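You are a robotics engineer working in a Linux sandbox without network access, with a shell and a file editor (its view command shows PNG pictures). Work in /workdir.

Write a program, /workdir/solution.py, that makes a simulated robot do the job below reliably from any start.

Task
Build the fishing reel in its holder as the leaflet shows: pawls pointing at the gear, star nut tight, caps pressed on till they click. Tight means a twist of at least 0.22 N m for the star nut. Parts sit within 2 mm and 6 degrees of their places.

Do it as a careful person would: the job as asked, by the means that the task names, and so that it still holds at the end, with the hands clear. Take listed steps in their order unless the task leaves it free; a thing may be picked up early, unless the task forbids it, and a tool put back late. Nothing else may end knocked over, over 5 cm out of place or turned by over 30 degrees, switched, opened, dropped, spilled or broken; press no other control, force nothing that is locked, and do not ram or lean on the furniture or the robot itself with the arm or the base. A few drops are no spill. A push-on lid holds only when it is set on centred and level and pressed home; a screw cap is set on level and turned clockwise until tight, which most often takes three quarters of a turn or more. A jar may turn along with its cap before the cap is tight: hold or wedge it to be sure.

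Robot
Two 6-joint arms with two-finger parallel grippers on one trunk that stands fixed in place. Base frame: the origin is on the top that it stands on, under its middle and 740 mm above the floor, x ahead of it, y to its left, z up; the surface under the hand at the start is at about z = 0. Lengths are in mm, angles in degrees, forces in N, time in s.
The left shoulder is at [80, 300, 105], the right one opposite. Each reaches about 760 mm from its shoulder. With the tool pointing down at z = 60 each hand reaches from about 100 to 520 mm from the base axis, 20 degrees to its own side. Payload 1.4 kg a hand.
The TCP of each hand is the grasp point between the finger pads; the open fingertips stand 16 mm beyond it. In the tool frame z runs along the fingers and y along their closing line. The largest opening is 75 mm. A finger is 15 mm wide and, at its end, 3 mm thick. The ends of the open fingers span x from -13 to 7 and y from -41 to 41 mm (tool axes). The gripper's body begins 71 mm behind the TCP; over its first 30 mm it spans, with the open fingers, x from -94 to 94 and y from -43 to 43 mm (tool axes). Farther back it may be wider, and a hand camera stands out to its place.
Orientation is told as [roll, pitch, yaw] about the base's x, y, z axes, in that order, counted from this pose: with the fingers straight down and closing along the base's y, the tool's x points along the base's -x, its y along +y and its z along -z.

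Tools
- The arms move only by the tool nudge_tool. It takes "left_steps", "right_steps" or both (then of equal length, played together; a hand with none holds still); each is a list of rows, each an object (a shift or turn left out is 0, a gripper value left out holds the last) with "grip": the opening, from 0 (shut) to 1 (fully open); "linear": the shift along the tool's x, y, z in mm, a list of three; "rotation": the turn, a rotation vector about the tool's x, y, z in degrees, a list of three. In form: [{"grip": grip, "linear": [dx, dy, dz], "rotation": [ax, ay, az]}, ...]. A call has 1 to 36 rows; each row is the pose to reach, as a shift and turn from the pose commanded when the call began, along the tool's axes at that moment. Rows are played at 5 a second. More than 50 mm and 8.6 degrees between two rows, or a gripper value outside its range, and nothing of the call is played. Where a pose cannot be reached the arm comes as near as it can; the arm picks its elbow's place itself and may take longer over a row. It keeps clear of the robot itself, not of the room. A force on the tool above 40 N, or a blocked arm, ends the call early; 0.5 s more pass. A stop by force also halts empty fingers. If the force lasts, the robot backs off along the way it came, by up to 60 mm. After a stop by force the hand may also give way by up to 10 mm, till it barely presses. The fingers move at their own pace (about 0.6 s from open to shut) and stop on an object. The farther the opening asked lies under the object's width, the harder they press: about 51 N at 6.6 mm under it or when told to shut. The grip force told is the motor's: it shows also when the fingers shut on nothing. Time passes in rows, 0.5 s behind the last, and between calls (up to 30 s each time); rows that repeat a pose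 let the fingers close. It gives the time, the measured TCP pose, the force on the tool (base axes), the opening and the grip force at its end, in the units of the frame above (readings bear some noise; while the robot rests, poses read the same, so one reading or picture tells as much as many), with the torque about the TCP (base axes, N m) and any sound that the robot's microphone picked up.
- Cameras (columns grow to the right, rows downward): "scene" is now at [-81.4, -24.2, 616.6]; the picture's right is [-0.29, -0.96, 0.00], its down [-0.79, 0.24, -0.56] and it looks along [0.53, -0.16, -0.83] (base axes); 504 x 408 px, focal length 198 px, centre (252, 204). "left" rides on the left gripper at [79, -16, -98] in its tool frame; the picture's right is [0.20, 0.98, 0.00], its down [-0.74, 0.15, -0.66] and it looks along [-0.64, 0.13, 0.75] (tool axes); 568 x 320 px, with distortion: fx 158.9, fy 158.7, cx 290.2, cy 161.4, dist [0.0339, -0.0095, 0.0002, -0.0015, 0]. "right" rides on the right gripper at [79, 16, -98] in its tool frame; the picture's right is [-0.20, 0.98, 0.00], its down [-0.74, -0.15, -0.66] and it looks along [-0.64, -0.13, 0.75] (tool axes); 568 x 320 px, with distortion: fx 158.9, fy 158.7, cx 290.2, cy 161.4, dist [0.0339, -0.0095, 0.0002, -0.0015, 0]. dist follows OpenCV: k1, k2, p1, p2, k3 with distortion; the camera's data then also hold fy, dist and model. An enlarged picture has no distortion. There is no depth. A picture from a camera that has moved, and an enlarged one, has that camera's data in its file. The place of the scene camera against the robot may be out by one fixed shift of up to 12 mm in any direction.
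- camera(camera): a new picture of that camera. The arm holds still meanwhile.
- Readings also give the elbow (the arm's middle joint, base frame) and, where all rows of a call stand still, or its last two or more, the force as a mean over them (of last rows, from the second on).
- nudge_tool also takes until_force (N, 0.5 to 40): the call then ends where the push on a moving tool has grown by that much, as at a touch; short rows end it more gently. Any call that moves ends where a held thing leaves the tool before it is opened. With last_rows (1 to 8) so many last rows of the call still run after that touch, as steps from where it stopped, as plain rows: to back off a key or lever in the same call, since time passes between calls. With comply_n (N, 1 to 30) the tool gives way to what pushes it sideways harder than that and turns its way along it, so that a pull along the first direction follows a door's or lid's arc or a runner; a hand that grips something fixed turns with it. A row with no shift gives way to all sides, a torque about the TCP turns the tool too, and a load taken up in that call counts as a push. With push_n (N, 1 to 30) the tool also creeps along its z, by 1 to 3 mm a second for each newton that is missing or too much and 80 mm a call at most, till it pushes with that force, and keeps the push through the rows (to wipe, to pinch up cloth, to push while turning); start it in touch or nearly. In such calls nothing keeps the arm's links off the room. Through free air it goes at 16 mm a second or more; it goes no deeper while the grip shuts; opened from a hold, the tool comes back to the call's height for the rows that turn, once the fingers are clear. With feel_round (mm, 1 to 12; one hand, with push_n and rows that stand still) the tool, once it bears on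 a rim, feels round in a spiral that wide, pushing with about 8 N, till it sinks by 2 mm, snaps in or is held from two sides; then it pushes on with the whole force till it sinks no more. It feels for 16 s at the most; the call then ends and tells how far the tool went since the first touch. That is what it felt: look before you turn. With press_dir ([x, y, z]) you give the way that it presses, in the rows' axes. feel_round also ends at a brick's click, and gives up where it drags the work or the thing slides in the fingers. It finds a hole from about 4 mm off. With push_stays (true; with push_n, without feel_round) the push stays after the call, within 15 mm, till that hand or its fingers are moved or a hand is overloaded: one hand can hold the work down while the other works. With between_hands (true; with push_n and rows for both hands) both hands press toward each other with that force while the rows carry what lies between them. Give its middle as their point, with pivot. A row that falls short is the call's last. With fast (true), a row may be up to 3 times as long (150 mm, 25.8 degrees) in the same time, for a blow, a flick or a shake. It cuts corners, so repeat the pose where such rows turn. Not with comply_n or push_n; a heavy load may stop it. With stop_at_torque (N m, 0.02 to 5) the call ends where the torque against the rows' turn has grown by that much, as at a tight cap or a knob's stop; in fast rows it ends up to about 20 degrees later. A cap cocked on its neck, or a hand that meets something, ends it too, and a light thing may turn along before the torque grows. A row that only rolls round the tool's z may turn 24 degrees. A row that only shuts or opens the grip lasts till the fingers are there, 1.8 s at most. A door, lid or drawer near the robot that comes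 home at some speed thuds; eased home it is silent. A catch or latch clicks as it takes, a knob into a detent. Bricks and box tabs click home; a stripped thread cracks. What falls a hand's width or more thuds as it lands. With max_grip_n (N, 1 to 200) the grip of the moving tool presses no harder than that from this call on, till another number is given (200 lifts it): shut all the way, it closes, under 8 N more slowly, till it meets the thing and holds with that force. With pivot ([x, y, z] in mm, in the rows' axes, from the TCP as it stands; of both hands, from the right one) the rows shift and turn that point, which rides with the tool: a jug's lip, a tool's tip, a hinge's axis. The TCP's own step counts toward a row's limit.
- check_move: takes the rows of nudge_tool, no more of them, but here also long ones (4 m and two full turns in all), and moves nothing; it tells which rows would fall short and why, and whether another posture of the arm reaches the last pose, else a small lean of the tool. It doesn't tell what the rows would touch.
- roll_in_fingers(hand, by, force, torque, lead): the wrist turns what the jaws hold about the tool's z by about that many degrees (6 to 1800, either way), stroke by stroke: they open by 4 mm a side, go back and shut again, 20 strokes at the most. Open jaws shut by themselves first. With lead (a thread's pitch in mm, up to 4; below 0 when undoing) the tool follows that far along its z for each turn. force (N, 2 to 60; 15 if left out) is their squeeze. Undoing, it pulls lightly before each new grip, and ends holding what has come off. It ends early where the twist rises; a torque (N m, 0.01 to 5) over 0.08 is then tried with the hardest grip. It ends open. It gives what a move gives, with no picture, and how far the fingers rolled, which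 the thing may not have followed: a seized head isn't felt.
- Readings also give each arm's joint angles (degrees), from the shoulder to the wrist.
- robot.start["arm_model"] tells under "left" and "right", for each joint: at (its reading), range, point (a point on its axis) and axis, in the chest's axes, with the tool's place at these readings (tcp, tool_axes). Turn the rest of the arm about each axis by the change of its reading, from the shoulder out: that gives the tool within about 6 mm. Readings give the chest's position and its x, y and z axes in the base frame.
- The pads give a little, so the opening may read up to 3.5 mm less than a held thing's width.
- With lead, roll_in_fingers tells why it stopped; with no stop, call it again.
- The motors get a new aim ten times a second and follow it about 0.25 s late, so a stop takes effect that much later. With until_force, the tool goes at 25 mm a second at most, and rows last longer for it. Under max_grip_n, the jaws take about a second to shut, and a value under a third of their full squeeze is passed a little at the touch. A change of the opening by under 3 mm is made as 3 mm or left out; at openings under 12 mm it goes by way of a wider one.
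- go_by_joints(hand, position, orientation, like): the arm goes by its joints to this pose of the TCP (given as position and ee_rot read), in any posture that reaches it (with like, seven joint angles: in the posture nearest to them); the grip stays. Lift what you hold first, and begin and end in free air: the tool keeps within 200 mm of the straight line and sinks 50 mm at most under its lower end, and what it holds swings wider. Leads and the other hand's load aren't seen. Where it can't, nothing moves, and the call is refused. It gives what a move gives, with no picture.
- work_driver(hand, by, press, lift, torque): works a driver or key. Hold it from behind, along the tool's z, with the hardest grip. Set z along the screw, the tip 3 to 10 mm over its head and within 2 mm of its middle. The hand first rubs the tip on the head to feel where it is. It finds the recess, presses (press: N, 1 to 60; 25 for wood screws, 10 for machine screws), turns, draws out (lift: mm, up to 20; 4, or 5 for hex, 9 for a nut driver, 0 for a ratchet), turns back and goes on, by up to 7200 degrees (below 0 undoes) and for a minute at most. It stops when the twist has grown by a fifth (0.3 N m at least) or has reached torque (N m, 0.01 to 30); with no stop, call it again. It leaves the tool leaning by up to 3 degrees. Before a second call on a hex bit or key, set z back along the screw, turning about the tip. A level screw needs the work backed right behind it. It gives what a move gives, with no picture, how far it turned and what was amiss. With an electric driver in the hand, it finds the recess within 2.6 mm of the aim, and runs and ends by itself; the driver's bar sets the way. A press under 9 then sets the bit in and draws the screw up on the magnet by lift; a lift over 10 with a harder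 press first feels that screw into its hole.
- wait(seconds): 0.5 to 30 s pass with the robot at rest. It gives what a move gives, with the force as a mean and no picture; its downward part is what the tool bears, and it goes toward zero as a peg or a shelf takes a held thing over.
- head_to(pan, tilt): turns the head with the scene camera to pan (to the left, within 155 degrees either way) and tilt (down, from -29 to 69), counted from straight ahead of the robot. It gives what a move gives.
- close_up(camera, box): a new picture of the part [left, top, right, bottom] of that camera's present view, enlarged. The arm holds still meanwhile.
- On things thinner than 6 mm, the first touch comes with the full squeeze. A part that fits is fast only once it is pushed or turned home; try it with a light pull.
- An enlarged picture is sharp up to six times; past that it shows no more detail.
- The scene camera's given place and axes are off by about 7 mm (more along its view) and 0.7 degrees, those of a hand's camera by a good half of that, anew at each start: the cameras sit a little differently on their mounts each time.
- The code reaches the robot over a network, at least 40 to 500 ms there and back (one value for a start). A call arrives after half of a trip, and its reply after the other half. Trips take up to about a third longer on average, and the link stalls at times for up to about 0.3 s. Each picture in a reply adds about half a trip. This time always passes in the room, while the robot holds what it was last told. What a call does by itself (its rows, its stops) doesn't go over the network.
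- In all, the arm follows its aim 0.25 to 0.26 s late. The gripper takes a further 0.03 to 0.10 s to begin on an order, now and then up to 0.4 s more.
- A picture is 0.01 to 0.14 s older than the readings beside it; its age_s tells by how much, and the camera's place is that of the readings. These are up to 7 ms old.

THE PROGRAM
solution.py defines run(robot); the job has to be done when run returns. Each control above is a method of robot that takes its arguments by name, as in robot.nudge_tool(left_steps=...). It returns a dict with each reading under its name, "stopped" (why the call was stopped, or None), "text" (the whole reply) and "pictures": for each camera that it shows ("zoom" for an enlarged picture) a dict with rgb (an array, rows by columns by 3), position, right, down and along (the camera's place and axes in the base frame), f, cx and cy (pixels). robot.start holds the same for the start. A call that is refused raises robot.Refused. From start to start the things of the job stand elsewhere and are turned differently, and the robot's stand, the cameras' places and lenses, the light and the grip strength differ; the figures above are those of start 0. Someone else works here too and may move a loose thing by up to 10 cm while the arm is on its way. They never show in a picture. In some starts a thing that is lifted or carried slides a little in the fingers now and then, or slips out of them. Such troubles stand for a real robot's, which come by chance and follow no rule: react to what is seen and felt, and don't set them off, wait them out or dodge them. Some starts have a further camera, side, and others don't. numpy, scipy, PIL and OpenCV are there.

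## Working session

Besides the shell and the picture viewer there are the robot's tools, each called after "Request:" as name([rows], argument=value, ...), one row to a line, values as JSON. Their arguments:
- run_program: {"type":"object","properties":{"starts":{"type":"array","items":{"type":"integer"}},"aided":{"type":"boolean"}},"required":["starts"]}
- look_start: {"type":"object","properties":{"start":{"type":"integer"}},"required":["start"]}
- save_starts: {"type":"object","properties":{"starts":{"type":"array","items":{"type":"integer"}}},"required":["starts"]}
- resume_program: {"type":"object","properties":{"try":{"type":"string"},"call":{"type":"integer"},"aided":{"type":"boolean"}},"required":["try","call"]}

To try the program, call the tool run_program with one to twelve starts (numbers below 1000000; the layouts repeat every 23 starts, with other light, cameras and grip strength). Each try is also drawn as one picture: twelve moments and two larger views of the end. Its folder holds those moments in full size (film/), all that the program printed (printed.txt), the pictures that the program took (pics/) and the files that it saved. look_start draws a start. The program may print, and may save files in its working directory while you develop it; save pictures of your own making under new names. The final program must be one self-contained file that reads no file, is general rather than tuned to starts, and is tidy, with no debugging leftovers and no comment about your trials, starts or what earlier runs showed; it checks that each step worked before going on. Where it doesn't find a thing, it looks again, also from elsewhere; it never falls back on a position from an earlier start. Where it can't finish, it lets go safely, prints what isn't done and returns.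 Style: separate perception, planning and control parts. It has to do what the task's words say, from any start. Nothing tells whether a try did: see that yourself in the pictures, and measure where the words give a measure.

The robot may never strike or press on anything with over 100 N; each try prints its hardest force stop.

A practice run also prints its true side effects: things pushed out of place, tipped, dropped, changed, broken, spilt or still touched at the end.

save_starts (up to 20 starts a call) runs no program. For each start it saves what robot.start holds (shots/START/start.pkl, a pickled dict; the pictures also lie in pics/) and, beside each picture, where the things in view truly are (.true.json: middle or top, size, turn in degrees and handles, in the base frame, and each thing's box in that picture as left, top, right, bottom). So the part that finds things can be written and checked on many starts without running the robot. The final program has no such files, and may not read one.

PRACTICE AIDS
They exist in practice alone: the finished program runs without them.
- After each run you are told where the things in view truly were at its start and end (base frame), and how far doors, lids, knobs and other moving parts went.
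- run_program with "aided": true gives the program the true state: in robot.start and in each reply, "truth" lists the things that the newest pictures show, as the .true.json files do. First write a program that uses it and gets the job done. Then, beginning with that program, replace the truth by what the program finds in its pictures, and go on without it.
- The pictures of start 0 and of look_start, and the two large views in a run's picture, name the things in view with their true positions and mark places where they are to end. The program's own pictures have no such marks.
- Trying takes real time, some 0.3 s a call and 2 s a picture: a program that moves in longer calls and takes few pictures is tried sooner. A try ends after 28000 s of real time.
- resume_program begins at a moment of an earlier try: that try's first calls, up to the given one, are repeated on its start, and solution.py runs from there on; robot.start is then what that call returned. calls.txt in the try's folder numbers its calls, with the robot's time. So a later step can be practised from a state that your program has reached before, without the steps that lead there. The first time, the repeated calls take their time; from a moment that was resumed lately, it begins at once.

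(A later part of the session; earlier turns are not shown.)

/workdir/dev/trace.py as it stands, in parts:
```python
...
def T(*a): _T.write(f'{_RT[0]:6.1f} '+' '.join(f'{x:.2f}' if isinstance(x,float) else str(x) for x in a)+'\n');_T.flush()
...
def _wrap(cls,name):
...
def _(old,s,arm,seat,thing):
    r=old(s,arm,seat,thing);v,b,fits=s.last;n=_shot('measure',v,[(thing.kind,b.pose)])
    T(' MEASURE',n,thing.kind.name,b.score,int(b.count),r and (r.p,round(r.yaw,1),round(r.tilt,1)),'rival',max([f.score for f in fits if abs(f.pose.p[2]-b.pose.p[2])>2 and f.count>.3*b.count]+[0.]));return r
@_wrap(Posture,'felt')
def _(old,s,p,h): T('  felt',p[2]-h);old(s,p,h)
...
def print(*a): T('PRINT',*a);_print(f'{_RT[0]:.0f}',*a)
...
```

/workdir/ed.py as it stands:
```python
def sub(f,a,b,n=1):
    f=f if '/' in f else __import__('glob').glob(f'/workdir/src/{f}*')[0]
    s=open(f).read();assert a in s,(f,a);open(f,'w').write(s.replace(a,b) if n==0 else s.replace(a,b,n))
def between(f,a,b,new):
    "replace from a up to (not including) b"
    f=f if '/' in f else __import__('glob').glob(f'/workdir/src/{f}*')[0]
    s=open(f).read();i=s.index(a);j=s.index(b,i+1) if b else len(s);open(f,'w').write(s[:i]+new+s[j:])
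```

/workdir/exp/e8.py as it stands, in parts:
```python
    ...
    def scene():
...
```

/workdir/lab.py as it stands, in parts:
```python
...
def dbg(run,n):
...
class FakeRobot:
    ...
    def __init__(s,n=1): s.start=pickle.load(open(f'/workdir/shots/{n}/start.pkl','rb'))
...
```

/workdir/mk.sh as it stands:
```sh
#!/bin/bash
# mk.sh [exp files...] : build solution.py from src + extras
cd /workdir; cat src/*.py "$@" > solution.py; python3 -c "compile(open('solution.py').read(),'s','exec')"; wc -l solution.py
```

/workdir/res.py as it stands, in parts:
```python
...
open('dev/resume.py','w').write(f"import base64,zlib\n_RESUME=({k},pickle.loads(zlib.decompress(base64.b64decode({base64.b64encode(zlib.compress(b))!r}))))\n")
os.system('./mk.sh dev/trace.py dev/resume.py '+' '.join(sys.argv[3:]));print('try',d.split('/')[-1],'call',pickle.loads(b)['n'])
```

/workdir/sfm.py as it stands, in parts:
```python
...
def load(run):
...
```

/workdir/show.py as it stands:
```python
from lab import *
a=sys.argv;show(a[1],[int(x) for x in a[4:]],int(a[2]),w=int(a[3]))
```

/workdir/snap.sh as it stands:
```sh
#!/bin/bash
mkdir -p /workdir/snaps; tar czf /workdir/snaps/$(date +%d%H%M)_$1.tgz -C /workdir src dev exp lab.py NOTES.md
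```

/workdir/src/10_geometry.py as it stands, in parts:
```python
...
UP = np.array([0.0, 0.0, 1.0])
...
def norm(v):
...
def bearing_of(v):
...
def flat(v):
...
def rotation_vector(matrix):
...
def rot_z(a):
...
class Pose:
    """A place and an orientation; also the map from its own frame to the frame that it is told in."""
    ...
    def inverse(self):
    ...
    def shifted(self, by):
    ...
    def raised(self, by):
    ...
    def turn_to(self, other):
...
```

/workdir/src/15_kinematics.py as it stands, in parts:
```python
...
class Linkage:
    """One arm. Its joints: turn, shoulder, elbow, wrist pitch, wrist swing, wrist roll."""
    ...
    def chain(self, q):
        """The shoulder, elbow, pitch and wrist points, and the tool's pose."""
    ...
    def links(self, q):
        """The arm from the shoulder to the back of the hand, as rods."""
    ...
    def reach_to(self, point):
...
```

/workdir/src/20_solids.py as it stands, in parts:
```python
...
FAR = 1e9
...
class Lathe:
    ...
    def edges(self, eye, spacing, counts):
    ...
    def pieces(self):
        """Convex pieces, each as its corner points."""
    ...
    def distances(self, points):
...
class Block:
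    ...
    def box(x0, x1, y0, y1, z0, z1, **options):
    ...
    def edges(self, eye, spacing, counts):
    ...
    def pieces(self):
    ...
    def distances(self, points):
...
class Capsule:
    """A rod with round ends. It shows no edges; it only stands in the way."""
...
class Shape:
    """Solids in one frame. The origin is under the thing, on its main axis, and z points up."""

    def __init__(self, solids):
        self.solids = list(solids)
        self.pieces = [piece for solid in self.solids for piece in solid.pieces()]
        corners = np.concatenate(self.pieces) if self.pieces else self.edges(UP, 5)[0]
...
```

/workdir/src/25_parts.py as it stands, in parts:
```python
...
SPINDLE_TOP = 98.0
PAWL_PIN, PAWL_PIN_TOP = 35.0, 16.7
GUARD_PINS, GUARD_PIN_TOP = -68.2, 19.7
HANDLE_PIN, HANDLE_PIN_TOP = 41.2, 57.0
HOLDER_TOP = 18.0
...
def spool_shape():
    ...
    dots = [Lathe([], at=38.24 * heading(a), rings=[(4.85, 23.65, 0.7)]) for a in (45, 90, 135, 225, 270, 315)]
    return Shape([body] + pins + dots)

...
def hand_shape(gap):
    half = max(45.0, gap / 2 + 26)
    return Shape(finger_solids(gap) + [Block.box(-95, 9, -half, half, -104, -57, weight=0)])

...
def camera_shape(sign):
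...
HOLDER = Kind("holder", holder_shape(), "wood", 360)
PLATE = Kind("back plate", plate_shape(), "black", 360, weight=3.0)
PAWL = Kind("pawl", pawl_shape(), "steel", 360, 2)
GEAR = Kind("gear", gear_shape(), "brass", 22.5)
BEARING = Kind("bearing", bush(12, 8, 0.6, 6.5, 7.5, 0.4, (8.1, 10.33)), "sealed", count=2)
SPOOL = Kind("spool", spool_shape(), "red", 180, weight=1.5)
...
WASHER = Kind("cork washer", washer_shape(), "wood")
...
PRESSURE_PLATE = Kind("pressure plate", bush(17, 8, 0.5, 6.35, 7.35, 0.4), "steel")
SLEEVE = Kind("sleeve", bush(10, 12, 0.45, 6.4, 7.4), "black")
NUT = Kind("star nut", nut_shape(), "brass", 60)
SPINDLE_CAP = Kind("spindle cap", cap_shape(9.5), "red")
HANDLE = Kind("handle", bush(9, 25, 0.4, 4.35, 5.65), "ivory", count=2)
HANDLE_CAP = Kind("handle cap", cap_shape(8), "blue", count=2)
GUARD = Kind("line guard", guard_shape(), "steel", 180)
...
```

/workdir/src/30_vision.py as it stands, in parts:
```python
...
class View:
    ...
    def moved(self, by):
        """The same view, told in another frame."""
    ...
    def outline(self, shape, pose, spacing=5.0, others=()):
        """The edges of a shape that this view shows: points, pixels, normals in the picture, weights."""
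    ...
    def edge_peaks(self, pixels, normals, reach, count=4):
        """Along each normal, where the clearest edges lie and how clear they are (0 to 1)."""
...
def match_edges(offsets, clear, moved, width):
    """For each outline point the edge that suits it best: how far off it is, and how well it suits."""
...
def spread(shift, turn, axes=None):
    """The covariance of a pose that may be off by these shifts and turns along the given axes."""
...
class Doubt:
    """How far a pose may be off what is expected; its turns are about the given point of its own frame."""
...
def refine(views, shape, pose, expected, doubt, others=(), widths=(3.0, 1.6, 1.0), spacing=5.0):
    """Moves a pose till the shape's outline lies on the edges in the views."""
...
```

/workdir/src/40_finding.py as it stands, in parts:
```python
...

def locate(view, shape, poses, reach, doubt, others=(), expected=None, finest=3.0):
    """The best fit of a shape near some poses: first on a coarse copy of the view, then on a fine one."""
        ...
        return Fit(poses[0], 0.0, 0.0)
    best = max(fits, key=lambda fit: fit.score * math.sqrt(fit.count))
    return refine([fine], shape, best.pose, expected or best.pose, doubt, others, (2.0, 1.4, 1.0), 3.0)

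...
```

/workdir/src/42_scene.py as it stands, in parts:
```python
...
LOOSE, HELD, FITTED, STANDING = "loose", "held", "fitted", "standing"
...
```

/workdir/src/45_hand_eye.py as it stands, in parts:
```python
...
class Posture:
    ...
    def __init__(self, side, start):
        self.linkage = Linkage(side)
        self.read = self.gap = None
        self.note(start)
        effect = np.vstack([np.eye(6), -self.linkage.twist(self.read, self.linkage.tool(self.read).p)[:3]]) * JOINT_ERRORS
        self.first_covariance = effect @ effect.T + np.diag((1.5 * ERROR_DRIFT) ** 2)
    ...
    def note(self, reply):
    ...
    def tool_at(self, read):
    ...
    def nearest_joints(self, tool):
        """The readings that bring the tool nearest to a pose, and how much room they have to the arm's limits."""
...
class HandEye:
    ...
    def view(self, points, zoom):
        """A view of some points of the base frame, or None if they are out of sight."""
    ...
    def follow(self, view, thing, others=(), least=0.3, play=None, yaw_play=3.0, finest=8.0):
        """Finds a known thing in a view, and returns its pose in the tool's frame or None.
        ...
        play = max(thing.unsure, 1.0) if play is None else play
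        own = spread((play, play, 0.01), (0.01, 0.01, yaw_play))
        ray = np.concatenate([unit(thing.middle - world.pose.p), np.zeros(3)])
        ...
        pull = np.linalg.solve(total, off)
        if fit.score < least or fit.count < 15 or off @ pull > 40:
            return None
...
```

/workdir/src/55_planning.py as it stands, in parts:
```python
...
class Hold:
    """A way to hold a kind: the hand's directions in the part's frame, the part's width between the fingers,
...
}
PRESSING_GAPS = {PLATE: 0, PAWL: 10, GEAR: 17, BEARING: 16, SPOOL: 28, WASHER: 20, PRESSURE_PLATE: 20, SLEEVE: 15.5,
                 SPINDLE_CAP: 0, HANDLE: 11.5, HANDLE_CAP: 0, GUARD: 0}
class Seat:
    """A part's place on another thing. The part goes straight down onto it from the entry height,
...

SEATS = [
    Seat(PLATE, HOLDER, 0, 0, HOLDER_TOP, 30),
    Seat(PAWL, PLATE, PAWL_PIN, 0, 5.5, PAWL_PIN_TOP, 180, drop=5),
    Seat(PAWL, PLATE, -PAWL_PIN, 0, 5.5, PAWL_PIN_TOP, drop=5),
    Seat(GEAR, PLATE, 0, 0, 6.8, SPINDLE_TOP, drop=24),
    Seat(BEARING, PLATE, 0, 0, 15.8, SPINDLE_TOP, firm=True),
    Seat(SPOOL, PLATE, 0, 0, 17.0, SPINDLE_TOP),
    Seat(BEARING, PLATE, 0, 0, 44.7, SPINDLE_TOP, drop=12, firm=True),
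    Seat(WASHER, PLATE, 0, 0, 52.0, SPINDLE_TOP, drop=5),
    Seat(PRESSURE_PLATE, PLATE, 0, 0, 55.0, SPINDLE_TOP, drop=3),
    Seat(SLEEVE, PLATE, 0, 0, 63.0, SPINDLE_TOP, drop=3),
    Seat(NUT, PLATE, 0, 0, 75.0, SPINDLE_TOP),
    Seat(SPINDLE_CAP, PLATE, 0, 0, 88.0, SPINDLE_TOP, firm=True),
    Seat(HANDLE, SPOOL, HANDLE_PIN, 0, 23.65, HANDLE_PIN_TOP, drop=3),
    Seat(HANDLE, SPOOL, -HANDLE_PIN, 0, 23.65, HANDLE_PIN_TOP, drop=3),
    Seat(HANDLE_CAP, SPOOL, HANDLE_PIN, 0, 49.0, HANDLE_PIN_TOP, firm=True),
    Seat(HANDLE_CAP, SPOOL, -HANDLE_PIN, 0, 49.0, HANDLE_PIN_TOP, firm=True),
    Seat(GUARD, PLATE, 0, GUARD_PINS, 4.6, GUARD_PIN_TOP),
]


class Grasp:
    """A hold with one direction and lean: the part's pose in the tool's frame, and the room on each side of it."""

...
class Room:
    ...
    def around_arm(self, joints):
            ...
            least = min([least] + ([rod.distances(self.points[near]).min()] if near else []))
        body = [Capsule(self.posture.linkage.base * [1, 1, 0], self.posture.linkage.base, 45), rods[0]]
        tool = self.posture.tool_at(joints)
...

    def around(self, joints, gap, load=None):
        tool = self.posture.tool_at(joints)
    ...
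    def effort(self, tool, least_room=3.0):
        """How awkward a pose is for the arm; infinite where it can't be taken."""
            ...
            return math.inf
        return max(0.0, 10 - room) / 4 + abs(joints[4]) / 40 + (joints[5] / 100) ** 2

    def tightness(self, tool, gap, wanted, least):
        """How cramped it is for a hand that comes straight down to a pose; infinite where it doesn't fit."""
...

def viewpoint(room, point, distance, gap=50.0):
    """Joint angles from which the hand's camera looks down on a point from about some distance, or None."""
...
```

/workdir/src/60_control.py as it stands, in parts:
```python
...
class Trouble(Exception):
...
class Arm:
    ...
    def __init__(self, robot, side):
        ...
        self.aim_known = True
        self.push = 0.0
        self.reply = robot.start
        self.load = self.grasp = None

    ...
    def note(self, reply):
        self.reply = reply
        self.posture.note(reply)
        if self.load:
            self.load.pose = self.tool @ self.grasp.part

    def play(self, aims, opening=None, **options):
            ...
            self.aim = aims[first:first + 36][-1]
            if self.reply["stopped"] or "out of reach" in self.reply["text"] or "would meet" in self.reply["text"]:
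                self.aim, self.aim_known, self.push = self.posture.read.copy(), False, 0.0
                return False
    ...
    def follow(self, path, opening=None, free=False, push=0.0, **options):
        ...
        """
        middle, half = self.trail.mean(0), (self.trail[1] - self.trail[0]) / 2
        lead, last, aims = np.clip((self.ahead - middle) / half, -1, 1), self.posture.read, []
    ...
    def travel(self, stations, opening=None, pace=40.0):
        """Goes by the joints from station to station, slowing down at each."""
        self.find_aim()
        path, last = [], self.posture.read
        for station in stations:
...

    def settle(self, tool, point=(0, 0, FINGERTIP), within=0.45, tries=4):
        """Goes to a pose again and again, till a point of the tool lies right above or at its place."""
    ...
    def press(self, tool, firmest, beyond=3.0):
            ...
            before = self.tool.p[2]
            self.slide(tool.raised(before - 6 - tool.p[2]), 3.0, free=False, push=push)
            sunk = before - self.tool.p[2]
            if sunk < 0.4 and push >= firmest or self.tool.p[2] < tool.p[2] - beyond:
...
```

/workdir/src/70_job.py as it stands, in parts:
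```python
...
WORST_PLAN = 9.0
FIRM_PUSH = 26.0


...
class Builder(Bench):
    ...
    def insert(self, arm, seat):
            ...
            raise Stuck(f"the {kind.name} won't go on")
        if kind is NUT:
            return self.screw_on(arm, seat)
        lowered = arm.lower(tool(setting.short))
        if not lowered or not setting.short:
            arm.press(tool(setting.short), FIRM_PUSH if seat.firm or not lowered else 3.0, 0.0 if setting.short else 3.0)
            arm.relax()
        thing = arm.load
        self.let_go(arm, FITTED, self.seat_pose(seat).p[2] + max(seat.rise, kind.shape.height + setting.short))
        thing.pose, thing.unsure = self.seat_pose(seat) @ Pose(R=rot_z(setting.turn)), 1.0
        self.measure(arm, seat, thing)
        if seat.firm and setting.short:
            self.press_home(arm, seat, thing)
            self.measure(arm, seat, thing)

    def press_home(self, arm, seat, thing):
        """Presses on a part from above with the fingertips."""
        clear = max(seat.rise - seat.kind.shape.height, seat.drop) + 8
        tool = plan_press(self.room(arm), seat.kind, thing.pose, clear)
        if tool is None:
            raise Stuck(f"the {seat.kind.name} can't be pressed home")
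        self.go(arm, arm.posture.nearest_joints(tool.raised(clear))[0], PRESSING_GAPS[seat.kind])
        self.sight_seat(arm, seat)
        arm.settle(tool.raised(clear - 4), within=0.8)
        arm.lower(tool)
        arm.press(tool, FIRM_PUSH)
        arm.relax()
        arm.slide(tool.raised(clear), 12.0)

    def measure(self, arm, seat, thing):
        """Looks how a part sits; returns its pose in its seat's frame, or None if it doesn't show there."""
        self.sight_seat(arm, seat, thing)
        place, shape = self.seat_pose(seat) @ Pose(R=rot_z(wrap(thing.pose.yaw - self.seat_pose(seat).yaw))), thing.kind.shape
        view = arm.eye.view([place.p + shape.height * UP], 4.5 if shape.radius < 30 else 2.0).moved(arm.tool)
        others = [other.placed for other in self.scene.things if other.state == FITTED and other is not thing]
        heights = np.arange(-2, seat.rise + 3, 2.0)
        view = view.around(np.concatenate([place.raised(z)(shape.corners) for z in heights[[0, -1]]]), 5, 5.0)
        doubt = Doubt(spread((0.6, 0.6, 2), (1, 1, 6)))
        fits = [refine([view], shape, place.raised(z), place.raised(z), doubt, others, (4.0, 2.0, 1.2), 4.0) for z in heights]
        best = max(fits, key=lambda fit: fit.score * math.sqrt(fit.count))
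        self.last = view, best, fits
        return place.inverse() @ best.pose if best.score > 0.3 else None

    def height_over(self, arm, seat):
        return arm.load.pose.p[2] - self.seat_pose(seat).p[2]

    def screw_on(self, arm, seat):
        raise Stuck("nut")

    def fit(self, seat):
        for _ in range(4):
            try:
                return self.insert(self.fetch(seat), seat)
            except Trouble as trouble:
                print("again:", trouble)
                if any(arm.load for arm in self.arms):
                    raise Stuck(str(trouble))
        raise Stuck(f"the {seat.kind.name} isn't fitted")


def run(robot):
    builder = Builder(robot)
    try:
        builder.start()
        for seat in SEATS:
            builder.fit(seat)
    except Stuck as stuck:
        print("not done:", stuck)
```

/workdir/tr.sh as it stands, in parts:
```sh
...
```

```bash
cd /workdir && python3 - <<'E'
from lab import *
o=pickle.load(open('runs/023_start24/self.pkl','rb'));L=Linkage('right')
for q,b,t in sorted(o,key=lambda e:-e[1]):
    if 'meet' in t and b>0:
        s,e,p,w,tool=L.chain(q);print(round(b),q.round(),'tcp',tool.p.round(),'wrist r,z',round(L.reach_to(w)),round(w[2]),'pitch',round(L.reach_to(p)),round(p[2]),t[28:200].replace('the arm would meet the robot','')[:150])
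# which pair of my model separates best
def feats(q):
    rods=L.links(q);tool=L.tool(q);base=Capsule(L.base*[1,1,0],L.base,45)
    cam=tool(camera_shape(L.sign).pieces[1]);hand=tool(hand_shape(30).corners);back=tool(np.array([(x,y,z) for x in(-94,94) for y in(-43,43) for z in(-71,-101)]))
    return [round(r.distances(x).min()) for x in(cam,hand,back) for r in (base,rods[0])]
for m in (True,False):
    print(m);[print(feats(q),q.round()) for q,b,t in o if ('meet' in t)==m and ('meet' in t or 'every' in t) and (b>-3 if m else b<8)]
E
```

```text
34 [ 52. -10. 149.  29.  -3.  17.] tcp [ 171. -152.  -27.] wrist r,z 194 145 pitch 179 218  row 2 (row 2: 's body; short by 24.0 mm and 0.0 degrees; no clear posture reaches the last pose from here; it does with the tool turned by [-15
26 [ 72. -30. 152.  59.  -6. -77.] tcp [ 151. -212.   18.] wrist r,z 126 179 pitch 128 253  row 2 (row 2: 's body; short by 18.0 mm and 0.0 degrees; no clear posture reaches the last pose from here; it does with the tool turned by [-4.
26 [ 61. -28. 157.  50.   1. -81.] tcp [ 152. -216.  -12.] wrist r,z 124 155 pitch 124 229  row 2 (row 2: 's body; short by 21.0 mm and 0.0 degrees; no clear posture reaches the last pose from here; it does with the tool turned by [-30
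23 [-34.  -6. 148.  33.   2. -29.] tcp [ 193. -408.  -33.] wrist r,z 196 136 pitch 190 210  row 2 (row 2: 's body; short by 6.0 mm and 0.0 degrees; no clear posture reaches the last pose from here; it does with the tool turned by [-10.
22 [ 43. -46. 158.  40. -19.  33.] tcp [ 197. -217.   22.] wrist r,z 115 186 pitch 81 252  row 2 (row 2: 's body; short by 32.0 mm and 0.0 degrees; no clear posture reaches the last pose from here; it does with the tool turned by [-10
19 [-36. -21. 157.  32.  10. -41.] tcp [ 185. -389.  -30.] wrist r,z 153 143 pitch 138 215  row 2 (row 2: 's body; short by 40.0 mm and 0.0 degrees; no clear posture reaches the last pose from here; it does with the tool turned by [-2.
12 [ 52. -32. 158.  50.  14. -75.] tcp [ 134. -207.  -14.] wrist r,z 119 158 pitch 114 232  row 2 (row 2: 's body; short by 15.0 mm and 0.0 degrees; no clear posture reaches the last pose from here; it does with the tool turned by [-9.
5 [ 49. -28. 157.  53.  -3. -65.] tcp [ 161. -257.   -5.] wrist r,z 121 158 pitch 123 232  row 2 (row 2: 's body; short by 6.0 mm and 0.0 degrees; no clear posture reaches the last pose from here; it does with the tool turned by [-14.
5 [  28.  -37.  157.   65.   19. -103.] tcp [ 138. -243.    2.] wrist r,z 98 173 pitch 104 247  row 2 (row 2: 's body; short by 22.0 mm and 0.0 degrees; no clear posture reaches the last pose from here; it does with the tool turned by [-18
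4 [  4. -40. 153.  73. -16. 111.] tcp [ 149. -301.   21.] wrist r,z 91 193 pitch 99 267  row 2 (row 2: 's body; short by 25.0 mm and 0.0 degrees; no clear posture reaches the last pose from here; it does with the tool turned by [8.0
2 [ 24. -41. 143.  80.   5.  72.] tcp [ 110. -218.   75.] wrist r,z 96 238 pitch 98 311  row 2 (row 2: 's body; short by 10.0 mm and 0.0 degrees; no clear posture reaches the last pose from here; it does with the tool turned by [-10
1 [ 46. -33. 168.  36.  -8.  42.] tcp [ 125. -225.  -48.] wrist r,z 105 124 pitch 93 197  row 2 (row 2: 's body; short by 58.0 mm and 0.0 degrees; no clear posture reaches the last pose from here; it does with the tool turned by [-29
1 [-49. -50. 140.  76.  17. -50.] tcp [ 134. -360.   93.] wrist r,z 81 264 pitch 64 336  row 2 (row 2: 's body; short by 5.0 mm and 0.0 degrees; no clear posture reaches the last pose from here; it does with the tool turned by [-1.0
True
[27, 23, 89, 76, 20, 22] [-34.  -6. 148.  33.   2. -29.]
[7, 0, 17, 7, -30, -9] [ -5. -62. 153.  57. -33.  42.]
[30, 48, 1, 16, 2, 51] [ 46. -33. 168.  36.  -8.  42.]
[56, 51, 20, 5, 67, 59] [ 49. -28. 157.  53.  -3. -65.]
[92, 81, 10, 8, 25, 18] [  0. -46. 154.  72.  -7.  92.]
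[60, 57, 25, 12, 62, 60] [ 52. -32. 158.  50.  14. -75.]
[38, 34, 102, 87, 20, 25] [ 52. -10. 149.  29.  -3.  17.]
[85, 77, 39, 26, 61, 47] [ 61. -28. 157.  50.   1. -81.]
[20, 9, 14, 1, 7, 3] [-49. -50. 140.  76.  17. -50.]
[19, 28, 53, 42, 14, 35] [-36. -21. 157.  32.  10. -41.]
[79, 71, 17, 12, 30, 22] [  28.  -37.  157.   65.   19. -103.]
[86, 77, 40, 26, 60, 46] [ 72. -30. 152.  59.  -6. -77.]
[104, 89, 12, 10, 18, 14] [  4. -40. 153.  73. -16. 111.]
[23, 23, 39, 22, -16, 7] [ 43. -46. 158.  40. -19.  33.]
[105, 97, 19, 2, 47, 35] [ 24. -41. 143.  80.   5.  72.]
False
[4, 31, 23, 18, -1, 49] [ 32. -40. 165.  35.  22. -47.]
[33, 6, 46, 28, 13, -7] [ 65. -24. 136.  71.  -1. -30.]
[70, 56, 16, -1, 35, 24] [-43. -29. 141.  73.   4.  42.]
[55, -6, 45, 27, 46, -2] [ 55. -27. 128.  82.   0.   4.]
[26, 4, 20, 4, 5, -36] [ 46. -51. 138.  77.  -7.  24.]
[19, 6, 43, 26, -16, -43] [ 38. -44. 138.  70.  -7.  22.]
[16, 6, 36, 26, -2, -11] [-14. -48. 136.  81.  41. -74.]
[82, 68, 14, -1, 53, 38] [-46. -32. 140.  77.   5.  48.]
[19, 11, 5, -6, -21, 4] [ -7. -57. 153.  62. -29.  50.]
[12, 8, 19, 4, -23, -15] [  7. -52. 147.  66. -14.  35.]
[96, 77, 18, 4, 72, 46] [-43. -36. 137.  83.   6.  51.]
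[28, 24, 11, -7, -10, 12] [ 12. -46. 156.  53. -17.  44.]
[35, 0, 37, 20, 19, -27] [-27. -51. 133.  79.  -6.  16.]
[27, 6, 39, 22, 8, -9] [ 14. -41. 135.  74.   9. -37.]
[60, 48, 17, 0, 20, 29] [ -6. -43. 151.  64. -38.  76.]
[0, 31, 33, 27, -6, 49] [ 32. -42. 166.  31.  24. -41.]
[44, 36, 14, 3, 48, 45] [ 21. -28. 150.  63.  -7. -52.]
[37, -5, 68, 52, 32, 7] [ 32. -49. 128.  76.   2.  -3.]
[9, 2, 36, 24, -8, -12] [-54. -50. 139.  72.  28. -54.]
[44, -8, 66, 48, 33, -5] [ -9. -23. 128.  76.  -0.  -7.]
[25, 17, 20, 7, -14, -5] [ 40. -53. 148.  65. -25.  50.]
[1, -9, 43, 27, -26, -34] [-21. -47. 142.  66.  -6.  17.]
[31, 1, 76, 59, 11, -13] [ -4. -33. 131.  70.   5. -22.]
[47, 37, 24, 6, 5, 0] [-48. -35. 141.  70.  -4.  37.]
[24, 18, 12, 4, -5, -4] [ 51. -57. 140.  84. -34.  67.]
```

```bash
cd /workdir && for r in 020_start24 020_start28 020_start3 022; do W=150 ./tr.sh $r "" 4000 | grep "MEASURE" | grep -v "star nut" | sed 's/array//'; done; W=150 ./tr.sh 022 "FIT 5" 400 | sed '/FIT 6/,$d' | grep -v "slide\|follow.*holder" | tail -42
```

```text
 311.8 MEASURE #30 bearing 0.28 113 None rival 0.11
 394.7 MEASURE #54 spool 0.49 489 (([0.6, -0.1, 1.8]), -1.7, 0.8) rival 0.21
 452.9 MEASURE #78 bearing 0.70 330 (([-0.6, -0.1, 10.9]), 0.1, 1.2) rival 0.35
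 487.4 MEASURE #85 bearing 0.64 301 (([-0.4, 0 , 1.2]), 0, 0.5) rival 0.41
 540.3 MEASURE #109 cork washer 0.79 161 (([0.5, 0.9, 3.1]), -0.3, 1.8) rival 0.16
 583.8 MEASURE #130 pressure plate 0.74 268 (([-0.9, 0.1, 3.9]), -0, 1.1) rival 0.13
 634.2 MEASURE #153 sleeve 0.65 213 (([0.4, 0.4, 2.6]), 0.1, 1) rival 0.19
 345.2 TRUTH line spool (335, -225, 174) 80.00 tilt 2
 353.5 TRUTH line spool (290, -182, 164) 101.00 tilt 1
 355.4 held #39 spool 0.48 gap 35.20 d [-0 -0.1 0.1] [-0.2 0.1 -1.4]
 355.4 follow #41 back plate ok 0.64 393 tool [0.2 -0 0 ] [-0 0 -0] thing [-0.8 0.2] 0.30
 355.4 follow #42 back plate ok 0.68 64 tool [0.1 -0 -0.1] [0 0.1 -0.1] thing [0.2 0.4] 0.50
 355.4 TRUTH line spool (286, -180, 152) 101.00 tilt 1
 357.4 held #43 spool 0.48 gap 35.20 d [0 -0 0.1] [-0 0.1 -0.2]
 357.4 follow #45 back plate ok 0.64 408 tool [0.1 0.1 -0.1] [-0 0 0] thing [-0.3 -0.2] -0.50
 357.4 follow #46 back plate ok 0.55 94 tool [-0 0.1 0 ] [-0 -0 -0] thing [-0.1 -0.3] -0.00
 357.4 TRUTH line spool (285, -180, 147) 100.00 tilt 1
 359.1 held #47 spool 0.48 gap 35.20 d [0 -0 0] [-0 0.1 -0.1]
 359.1 follow #49 back plate ok 0.65 408 tool [-0 0 -0] [0 0 0] thing [0.3 -0.2] -0.30
 359.1 follow #50 back plate ok 0.58 105 tool [0.1 -0 -0.1] [0 0 -0] thing [0.1 0.2] 0.20
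 359.1 TRUTH line spool (286, -179, 147) 100.00 tilt 1
 360.8 TRUTH line spool (286, -180, 137) 100.00 tilt 1
 362.7 TRUTH line spool (286, -180, 128) 100.00 tilt 1
 364.1 TRUTH line spool (286, -180, 118) 100.00 tilt 1
 365.5 TRUTH line spool (286, -180, 114) 100.00 tilt 2
 365.5 TRUTH ball bearing (287, -180, 88) -60.00 tilt 2
 370.1 TRUTH line spool (286, -180, 113) 100.00 tilt 2
 370.1 TRUTH ball bearing (287, -180, 86) -60.00 tilt 2
 371.8 TRUTH line spool (286, -180, 108) 100.00 tilt 1
 371.8 TRUTH ball bearing (287, -180, 81) -59.00 tilt 1
 373.4 TRUTH line spool (286, -180, 101) 100.00 tilt 1
 373.4 TRUTH ball bearing (287, -180, 75) -59.00 tilt 1
 375.0 TRUTH line spool (286, -180, 94) 100.00 tilt 1
 375.0 TRUTH ball bearing (287, -180, 67) -60.00 tilt 1
 376.6 TRUTH line spool (286, -180, 90) 100.00 tilt 1
 376.6 TRUTH ball bearing (287, -180, 63) -59.00 tilt 1
 378.2 TRUTH line spool (286, -180, 83) 100.00 tilt 1
 378.2 TRUTH ball bearing (287, -180, 57) -59.00 tilt 1
 379.9 TRUTH line spool (286, -180, 75) 100.00 tilt 1
 379.9 TRUTH ball bearing (287, -180, 49) -60.00 tilt 1
 381.5 TRUTH line spool (286, -180, 70) 100.00 tilt 1
 381.5 TRUTH ball bearing (287, -180, 44) -59.00 tilt 1
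 383.1 TRUTH line spool (286, -180, 65) 100.00 tilt 1
 383.1 TRUTH ball bearing (287, -180, 38) -59.00 tilt 1
 384.7 TRUTH ratchet gear (287, -180, 30) 89.00 tilt 1
 388.0 TRUTH ball bearing (287, -180, 38) -60.00 tilt 1
 394.7 follow #52 back plate ok 0.63 547 tool [-0.1 0.1 -0.1] [-0 -0.1 -0 ] thing [-0.1 0 ] 0.00
 394.7 follow #53 back plate ok 0.56 295 tool [-0.1 0.1 -0.1] [-0 -0 -0] thing [0 -0.1] 0.20
 394.7 MEASURE #54 spool 0.49 489 (array([0.6, -0.1, 1.8]), -1.7, 0.8) rival 0.21
```

```bash
cd /workdir && python3 show.py 022 3 520 39 47 54 30 85 153 && W=150 ./tr.sh 022 "FIT 5" 400 | sed '/FIT 6/,$d' | grep "spool" | head -24
```

```text
 311.8 ==== FIT 5 spool call 270 cpu 6
 311.8 plan spool ('right', np.float64(0.7), 10)
 319.2 TRUTH0 {'name': 'line spool', 'centre': [160, -623, 29.0], 'size': [108, 108, 57.0], 'yaw': -78, 'tilt': 0, 'foot_top_z': [0, 57.0]}
 319.2 TRUTH line spool (160, -623, 29) -78.00
 319.2 follow #31 spool ok 0.71 729 tool [1.4 0.9 0.3] [0.2 -0.1 0.1] thing [-5.7 -2.8] -0.10
 319.2 round #32 ['spool 0.69 [155.2 -627 ]'] err [-0.2 0.5 -1 0.5 -0.4 -1.3 -3.5 2.1 -2.1]
 319.2 plan spool ('right', np.float64(0.7), 10)
 319.2 PICK right spool [155.2 -627 0 ] r 340 way -34 lean 10 spare 6.00
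 319.2 TRUTH line spool (169, -708, 29) -77.00
 325.1 follow #33 spool FAIL 0.08 929 tool [0 0 0] [0 0 0] thing [0 0] 0.00
 325.1 PRINT again: the spool isn't where it was
 325.1 plan spool ('right', np.float64(0.7), 10)
 330.8 follow #34 spool FAIL 0.06 702 tool [0 0 0] [0 0 0] thing [0 0] 0.00
 330.8 round #35 ['spool 0.43 [165.9 -711.6]'] err [-0.2 0.5 -1 0.5 -0.4 -1.3 -3.5 2.1 -2.1]
 330.8 plan spool ('right', np.float64(1), 10)
 330.8 PICK right spool [165.9 -711.6 0 ] r 424 way -30 lean 10 spare 6.00
 336.6 follow #36 spool ok 0.54 889 tool [1.7 -0.1 -1.2] [0 -0.2 -0 ] thing [-2.3 -0.1] 2.20
 337.8 follow #37 spool ok 0.53 914 tool [-0.4 0.1 -0.1] [0 0 -0] thing [0.1 -0 ] 0.50
 343.8 TRUTH line spool (169, -708, 39) -77.00
 345.2 held #38 spool 0.43 gap 35.20 d [-0.5 -0.2 1 ] [0.3 -0 0.1]
 345.2 TRUTH line spool (335, -225, 174) 80.00 tilt 2
 353.5 TRUTH line spool (290, -182, 164) 101.00 tilt 1
 355.4 held #39 spool 0.48 gap 35.20 d [-0 -0.1 0.1] [-0.2 0.1 -1.4]
 355.4 TRUTH line spool (286, -180, 152) 101.00 tilt 1
```

View /workdir/v/a.png

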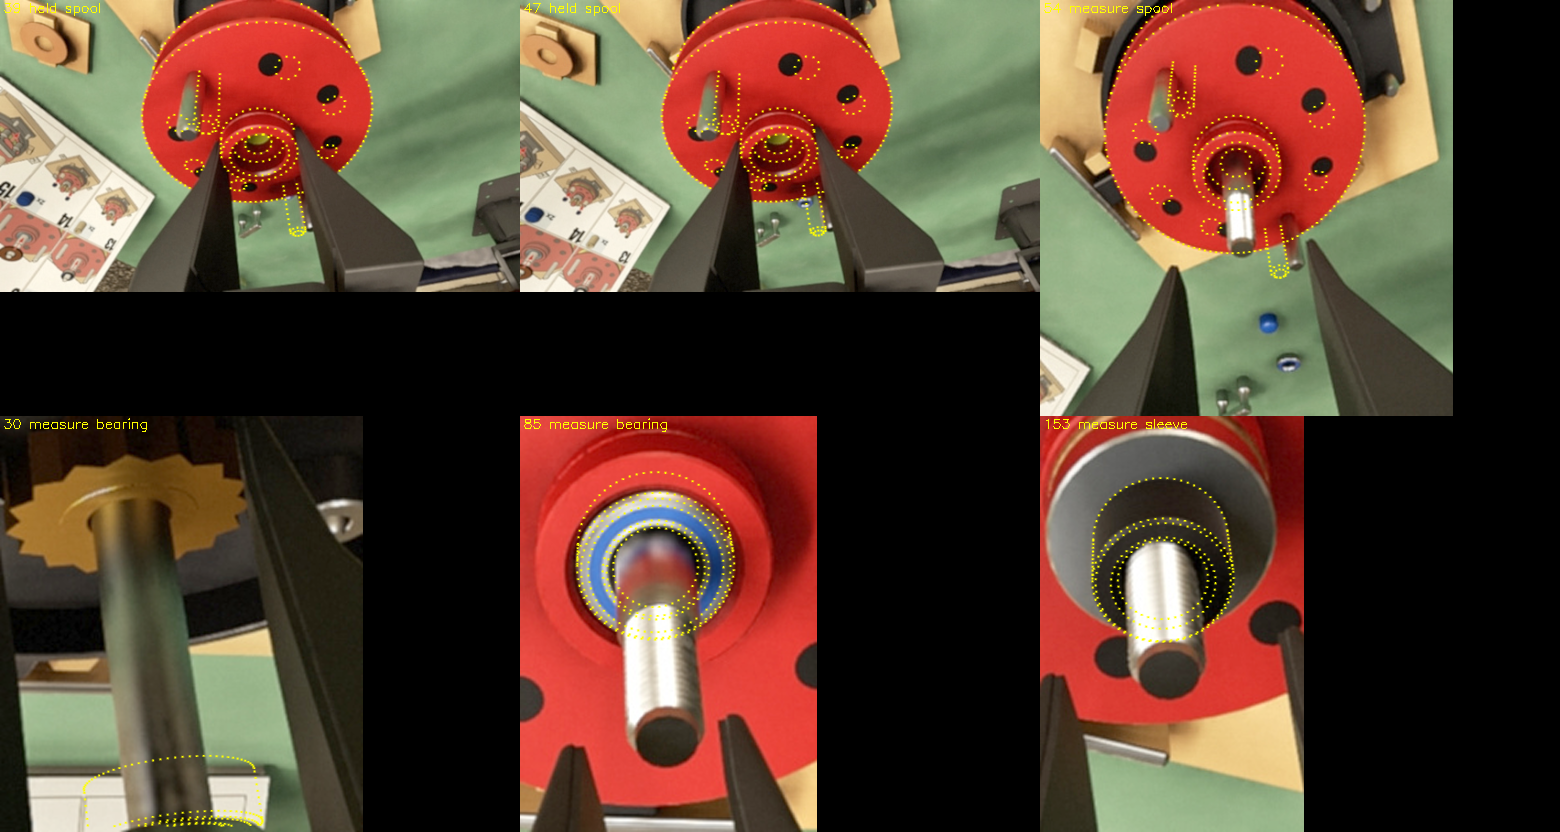

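```bash
cd /workdir && ./snap.sh ctx6a >/dev/null; W=150 ./tr.sh 022 "STROKE 12 " 400 | grep " turn " | awk 'NR%8==1' | head -9; W=150 ./tr.sh 022 "" 5000 | grep -B7 "STROKE 12 " | grep -v TRUTH
python3 - <<'E'
from ed import *
# spool marks
sub('20','''    def __init__(self, solids):
        self.solids = list(solids)
''','''    def __init__(self, solids, marks=None):
        self.solids, self.marks = list(solids), marks
''')
sub('20','''    """Solids in one frame. The origin is under the thing, on its main axis, and z points up."""''','''    """Solids in one frame. The origin is under the thing, on its main axis, and z points up.

    The marks of a nearly round shape are those of its solids that tell how it is turned.
    """''')
sub('25','return Shape([body] + pins + dots)','return Shape([body] + pins + dots, Shape(pins + dots))')
sub('25','Block.box(-95, 9, -half, half, -104, -57, weight=0)','Block.box(-95, 9, -half, half, -104, -61, weight=0)')
sub('40','''def locate(view,''','''def best_turn(view, shape, pose, others):
    """The turn about its own axis that lays a shape's marks on the most edges."""
    def suits(turn):
        turned = pose @ Pose(R=rot_z(turn))
        _, pixels, normals, weights = view.outline(shape.marks, turned, 4.0, [(shape, turned), *others])
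        if len(pixels) < 6:
            return 0.0
        return weights @ match_edges(*view.edge_peaks(pixels, normals, 4), 0 * weights, 1.8)[1] / (weights.sum() + 10)
    return max(np.arange(-90, 90, 2.5), key=lambda turn: suits(turn) + 0.03 * (turn == 0))


def locate(view,''')
sub('40','''    best = max(fits, key=lambda fit: fit.score * math.sqrt(fit.count))
    return refine([fine], shape, best.pose, expected or best.pose, doubt, others, (2.0, 1.4, 1.0), 3.0)''','''    best = max(fits, key=lambda fit: fit.score * math.sqrt(fit.count)).pose
    turn = Pose(R=rot_z(best_turn(coarse, shape, best, others) if shape.marks else 0))
    return refine([fine], shape, best @ turn, (expected or best) @ turn, doubt, others, (2.0, 1.4, 1.0), 3.0)''')
sub('45','''        own = spread((play, play, 0.01), (0.01, 0.01, yaw_play))''','''        own = spread((play, play, 0.01), (0.01, 0.01, 40.0 if shape.marks else yaw_play))''')
sub('45','off @ pull > 40:','off @ pull > 80 * fit.score ** 2:')
E
cat > t51.py <<'E'
from lab import *
for n in (31,36,37,39,47,54):
    e,v=dbg('022',n);nm,p,R=e['items'][0];P=Pose(p,R);t=time.time()
    f=locate(v,SPOOL.shape,[P],4,Doubt(spread(1,(1,1,5),P.R)),(),P,8.0);print(n,round(f.score,2),rotation_vector(P.R.T@f.pose.R),round(time.time()-t,2))
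E
python3 t51.py
```

```text
1226.5 turn 2.00 hand 0.80 z 92.01 xy [-0.7 0.4] tilt 0.28 F [1.8 3.9 0.5] tq 0.44 ft 0.12 gap 36.80
1236.2 turn 18.00 hand 16.20 z 92.04 xy [-0 -0.2] tilt 0.17 F [4.8 3.8 2.4] tq 0.63 ft 0.20 gap 36.80
1245.9 turn 34.00 hand 32.00 z 91.55 xy [0.2 0.5] tilt 0.04 F [6 3.7 3 ] tq 0.66 ft 0.20 gap 36.80
1255.6 turn 50.00 hand 47.40 z 91.47 xy [0.2 1 ] tilt 0.05 F [6.2 2.5 2.6] tq 0.70 ft 0.39 gap 36.80
1265.2 turn 66.00 hand 62.61 z 91.31 xy [0.9 0.8] tilt 0.13 F [5.5 1.7 2.4] tq 0.76 ft 0.43 gap 36.80
1274.9 turn 82.00 hand 78.11 z 91.06 xy [1.4 1.1] tilt 0.18 F [4.6 0.9 2 ] tq 0.78 ft 0.51 gap 36.80
1284.7 turn 98.00 hand 93.11 z 90.95 xy [2.1 1.3] tilt 0.52 F [-0.2 -2.1 -2.8] tq 0.88 ft 0.65 gap 36.80
1294.4 turn 114.00 hand 108.31 z 90.78 xy [2.8 1 ] tilt 0.94 F [-3.5 -3.4 -1.7] tq 1.04 ft 0.84 gap 36.80
1304.1 turn 130.00 hand 123.51 z 90.95 xy [3.7 0.7] tilt 1.33 F [-5.3 -4.4 -3 ] tq 1.23 ft 0.90 gap 36.80
1221.1 follow #472 back plate ok 0.55 465 tool [-0.1 -0 -0.3] [0 0 0] thing [1 0.5] -0.40
1221.1 follow #473 back plate ok 0.48 351 tool [0 -0.1 0.1] [0 -0 0] thing [-0.2 0.1] -0.10
1221.1 MEASURE #474 star nut 0.19 360 None rival 0.10
1223.0 slide [1.1 1 -1.6] miss [0.3 -0.2 -0.3] 0.20 F [-1.1 -1.5 -0.6] tip z 93.92
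1224.5 closed 36.80 55.70
1224.5 STROKE 12 range 200 z 92.73 total 2275.00
31 0.71 [ 0.17  0.04 -0.01] 0.23
36 0.71 [-0.12  0.4  12.08] 0.23
37 0.69 [-0.08  0.37 11.72] 0.22
39 0.63 [-0.13  0.31 10.46] 0.22
47 0.62 [-0.11  0.4  10.07] 0.25
54 0.58 [-0.06 -0.21 11.43] 0.19
```

```bash
cd /workdir && python3 - <<'E'
from ed import *
between('55','SEATS = [','class Grasp:','''SEATS = [
    Seat(PLATE, HOLDER, 0, 0, HOLDER_TOP, 30),
    Seat(PAWL, PLATE, PAWL_PIN, 0, 5.8, PAWL_PIN_TOP, 180, drop=5),
    Seat(PAWL, PLATE, -PAWL_PIN, 0, 5.8, PAWL_PIN_TOP, drop=5),
    Seat(GEAR, PLATE, 0, 0, 7.0, SPINDLE_TOP, drop=24),
    Seat(BEARING, PLATE, 0, 0, 16.0, SPINDLE_TOP, drop=12, firm=True),
    Seat(SPOOL, PLATE, 0, 0, 18.0, SPINDLE_TOP, 20),
    Seat(BEARING, PLATE, 0, 0, 46.0, SPINDLE_TOP, drop=12, firm=True),
    Seat(WASHER, PLATE, 0, 0, 54.0, SPINDLE_TOP, drop=7),
    Seat(PRESSURE_PLATE, PLATE, 0, 0, 57.0, SPINDLE_TOP, drop=3),
    Seat(SLEEVE, PLATE, 0, 0, 65.0, SPINDLE_TOP, drop=3),
    Seat(NUT, PLATE, 0, 0, 77.0, SPINDLE_TOP),
    Seat(SPINDLE_CAP, PLATE, 0, 0, 89.0, SPINDLE_TOP, firm=True),
    Seat(HANDLE, SPOOL, HANDLE_PIN, 0, 23.65, HANDLE_PIN_TOP, drop=3),
    Seat(HANDLE, SPOOL, -HANDLE_PIN, 0, 23.65, HANDLE_PIN_TOP, drop=3),
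    Seat(HANDLE_CAP, SPOOL, HANDLE_PIN, 0, 49.0, HANDLE_PIN_TOP, firm=True),
    Seat(HANDLE_CAP, SPOOL, -HANDLE_PIN, 0, 49.0, HANDLE_PIN_TOP, firm=True),
    Seat(GUARD, PLATE, 0, GUARD_PINS, 4.6, GUARD_PIN_TOP),
]
CLICKING = (SPINDLE_CAP, HANDLE_CAP)


''')
sub('55','PRESSING_GAPS = {','SPANNER_HOLD = Hold(tuple(range(0, 360, 60)), 38, -1.5)\nPRESSING_GAPS = {')
between('55','''        body = [Capsule(self.posture.linkage.base''','''    def around(self, joints''','''        return float(min(least, self.off_own_foot(joints)))

    def off_own_foot(self, joints):
        linkage, tool = self.posture.linkage, self.posture.tool_at(joints)
        if linkage.reach_to(tool.p) > 330:
            return FAR
        hand = tool(np.concatenate([camera_shape(linkage.sign).corners, hand_shape(30).corners]))
        return min(rod.distances(hand).min() for rod in (Capsule(flat(linkage.base), linkage.base, 45), linkage.links(joints)[0]))

''')
sub('55','''        return max(0.0, 10 - room) / 4 + abs(joints[4]) / 40 + (joints[5] / 100) ** 2
''','''        shunned = sum(4 * math.exp(-(norm(tool.p - pose.p) / 50) ** 2 - (tool.turn_to(pose) / 25) ** 2)
                      for pose in self.posture.shunned)
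        return (max(0.0, 10 - room) / 4 + abs(joints[4]) / 40 + (joints[5] / 100) ** 2 + shunned
                + max(0.0, 36 - self.off_own_foot(joints)) / 10)
''')
sub('55','''def viewpoint(''','''def free_swing(room, tool, about, gap):
    """How far the hand can turn clockwise about an upright axis."""
    for angle in range(0, 220, 10):
        turned = tool.turned(rot_z(-angle), about)
        if room.effort(turned) + room.effort(turned.raised(12), 1.0) == math.inf or room.tightness(turned.raised(8), gap, 5.0, 1.5) == math.inf:
            return angle - 10
    return 210


def viewpoint(''')
sub('45','''        self.read = self.gap = None
''','''        self.read = self.gap = None
        self.shunned = []
''')
# control
sub('60','''            if self.reply["stopped"] or "out of reach" in self.reply["text"] or "would meet" in self.reply["text"]:
''','''            refused = "out of reach" in self.reply["text"] or "would meet" in self.reply["text"]
            if refused:
                self.posture.shunned.append(self.tool)
            if refused or self.reply["stopped"]:
''')
sub('60','''        middle, half = self.trail.mean(0), (self''','''        self.find_aim()
        middle, half = self.trail.mean(0), (self''')
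sub('60','''        self.find_aim()
        path, last''','''        path, last''')
sub('60','''        self.posture.note(reply)
''','''        self.posture.note(reply)
        self.clicks += "click" in reply["text"]
''')
sub('60','''        self.push = 0.0
        self.reply''','''        self.push = 0.0
        self.clicks = 0
        self.reply''')
sub('60','''            self.slide(tool.raised(before - 6 - tool.p[2]), 3.0, free=False, push=push)
            sunk''','''            if not self.slide(tool.raised(before - 6 - tool.p[2]), 3.0, free=False, push=push):
                return
            sunk''')
sub('60','''    def settle(''','''    def swing(self, tool, about, angle, push=0.0):
        """Turns the tool from a pose about an upright axis."""
        angles = np.linspace(0, angle, 1 + math.ceil(abs(angle) / 7.5))[1:]
        return self.follow([self.posture.nearest_joints(tool.turned(rot_z(a), about))[0] for a in angles], push=push)

    @property
    def twist(self):
        """The torque against a clockwise turn."""
        return float(self.reply[self.side + "_ft_torque"][2])

    def settle(''')
between('70','''        if kind is NUT:
            return self.screw_on''','''    def press_home(''','''        if kind is NUT:
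            return self.screw_on(arm, seat)
        arm.clicks = 0
        lowered = arm.lower(tool(setting.short))
        if seat.firm:
            arm.press(tool(setting.short), FIRM_PUSH, 0.0 if setting.short else 8.0)
        elif not setting.short or not lowered and self.height_over(arm, seat) > seat.drop + 3:
            arm.press(tool(setting.short), LIGHT_PUSH if self.height_over(arm, seat) < 3 else FIRM_PUSH / 2)
        arm.relax()
        thing = arm.load
        self.let_go(arm, FITTED, self.seat_pose(seat).p[2] + max(seat.rise, kind.shape.height + setting.short))
        thing.pose, thing.unsure = self.seat_pose(seat) @ Pose(R=rot_z(setting.turn)), 1.0
        self.see_home(arm, seat, thing)

    def see_home(self, arm, seat, thing):
        """Looks whether a part sits on its seat, and presses it down while it doesn't."""
        for presses in range(3):
            off = self.measure(arm, seat, thing)
            silent = seat.kind in CLICKING and not arm.clicks
            if off and off.p[2] < 1.3 and not silent or presses == 2:
                return
            self.press_home(arm, seat, thing)

''')
sub('70','FIRM_PUSH = 26.0\n','LIGHT_PUSH, FIRM_PUSH = 3.0, 27.0\nFREE_TWIST, TIGHT_TWIST = 0.16, 0.5\n')
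sub('70','''        arm.press(tool, FIRM_PUSH)
''','''        arm.press(tool, FIRM_PUSH if seat.firm else FIRM_PUSH / 2, 8.0)
''')
sub('70','''        view = arm.eye.view([place.p + shape.height * UP], 4.5 if shape.radius < 30 else 2.0).moved(arm.tool)
''','''        view = arm.eye.view([place.p + z * UP for z in (0, shape.height + seat.rise)], 4.5 if shape.radius < 30 else 2.0)
        view = view.moved(arm.tool)
''')
between('70','    def screw_on(','    def fit(','''    def screw_on(self, arm, seat):
        """Sets the nut on its thread and turns it stroke by stroke, till it is tight in two grips."""
        nut, tight = arm.load, 0
        arm.press(arm.tool.raised(-10), 5.0)
        for _ in range(40):
            tight = tight + 1 if self.stroke(arm, seat) else 0
            arm.relax()
            nut.pose, nut.state = Pose(flat(self.seat_pose(seat).p) + nut.pose.p[2] * UP, rot_z(nut.pose.yaw)), FITTED
            arm.load = None
            arm.open(62)
            if tight == 2:
                return arm.slide(arm.tool.raised(35), 12.0)
            self.grip_nut(arm, seat, nut)
        raise Stuck("the star nut doesn't get tight")

    def stroke(self, arm, seat):
        """Turns the nut as far as the wrist allows, in ever shorter steps; tells whether it got tight."""
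        axis = self.seat_pose(seat).p
        tool = Pose(flat(axis) + (arm.load.pose.p[2] - 1) * UP, rot_z(arm.load.pose.yaw)) @ arm.grasp.part.inverse()
        left, twists = free_swing(self.room(arm), tool, axis, arm.gap), [0.0]
        arm.slide(tool, free=False, push=5.0)
        while left > 0 and min(twists[-2:]) < TIGHT_TWIST and arm.gap > arm.grasp.hold.width - 3:
            step = min(left, 8 if twists[-1] > FREE_TWIST else 24 if self.height_over(arm, seat) < 3 else 70)
            tool = tool.raised(arm.tool.p[2] - 0.3 - tool.p[2])
            if not arm.swing(tool, axis, -step, 5.0):
                break
            tool, left = tool.turned(rot_z(-step), axis), left - step
            twists.append(arm.twist)
        return min(twists[-2:]) >= TIGHT_TWIST

    def grip_nut(self, arm, seat, nut):
        """Swings the open hand back over the nut, and grips it across its points."""
        room, axis = self.room(arm), nut.pose.p
        grasps = [Grasp(SPANNER_HOLD, way, 0) for way in SPANNER_HOLD.ways]
        grasp = max(grasps, key=lambda grasp: free_swing(room, nut.pose @ grasp.part.inverse(), axis, 62))
        start = Pose(axis, rot_z(bearing_of(-arm.tool.R[:, 0]) - grasp.way)).raised(6) @ grasp.part.inverse()
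        arm.slide(start)
        arm.swing(start, axis, (nut.pose.yaw + grasp.way - bearing_of(-start.R[:, 0]) + 40) % 360 - 40)
        if not self.measure(arm, seat, nut):
            raise Trouble("the star nut doesn't show on the spindle")
        arm.slide(nut.pose @ grasp.part.inverse(), opening=52)
        arm.settle(nut.pose @ grasp.part.inverse(), within=0.8, tries=2)
        arm.close(200.0)
        part = arm.tool.inverse() @ nut.pose
        grasp.part = part.shifted([0, -part.p[1], 0])
        arm.load, arm.grasp, nut.state = nut, grasp, HELD

''')
between('70','    def measure(','    def height_over(','''    def measure(self, arm, seat, thing):
        """Looks how a part sits; returns its pose in its seat's frame, or None if it doesn't show there."""
        self.sight_seat(arm, seat, thing)
        place, shape = Pose(self.seat_pose(seat).p, thing.pose.R), thing.kind.shape
        heights = np.arange(-2, seat.rise + 3, 2.0)
        view = arm.eye.view([place.p + z * UP for z in (0, shape.height + seat.rise)], 4.5 if shape.radius < 30 else 2.0)
        view = view.moved(arm.tool).around(np.concatenate([place.raised(z)(shape.corners) for z in heights[[0, -1]]]), 5, 5.0)
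        others = [other.placed for other in self.scene.things if other.state == FITTED and other is not thing]
        doubt = Doubt(spread((0.6, 0.6, 2), (1, 1, 8)))
        turns = (0, -15, 15, 30) if thing.kind is NUT else (0, -20, 20) if thing.kind is PAWL else (0,)
        poses = [place.raised(z).turned(rot_z(turn)) for z in heights for turn in turns]
        fits = [refine([view], shape, pose, pose, doubt, others, (4.0, 2.0, 1.2), 4.0) for pose in poses]
        best = max(fits, key=lambda fit: fit.score * math.sqrt(fit.count))
        self.last = view, best, fits
        if best.score < 0.3:
            return None
        thing.pose = Pose(flat(place.p) + best.pose.p[2] * UP, rot_z(best.pose.yaw))
        return self.seat_pose(seat).inverse() @ best.pose

''')
sub('70','''        tool = plan_press(self.room(arm), seat.kind, thing.pose, clear)
''','''        place = Pose(self.seat_pose(seat).p, thing.pose.R)
        clear = max(clear, thing.pose.p[2] - place.p[2] + 8)
        tool = plan_press(self.room(arm), seat.kind, place, clear)
''')
sub('dev/trace.py','''@_wrap(Posture,'felt')''','''@_wrap(Arm,'swing')
def _(old,s,t,ab,an,*a):
    r=old(s,t,ab,an,*a)
    if s.load: T('  swing',an,'z',s.load.pose.p[2],'xy',(s.load.pose.p-ab)[:2],'ft',s.twist,'gap',s.gap)
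    return r
@_wrap(Posture,'felt')''')
sub('dev/trace.py',"round(r.yaw,1),round(r.tilt,1))","round(r.yaw,1),round(r.tilt,1))")
E
./mk.sh dev/trace.py
```

```text
2570 solution.py
```

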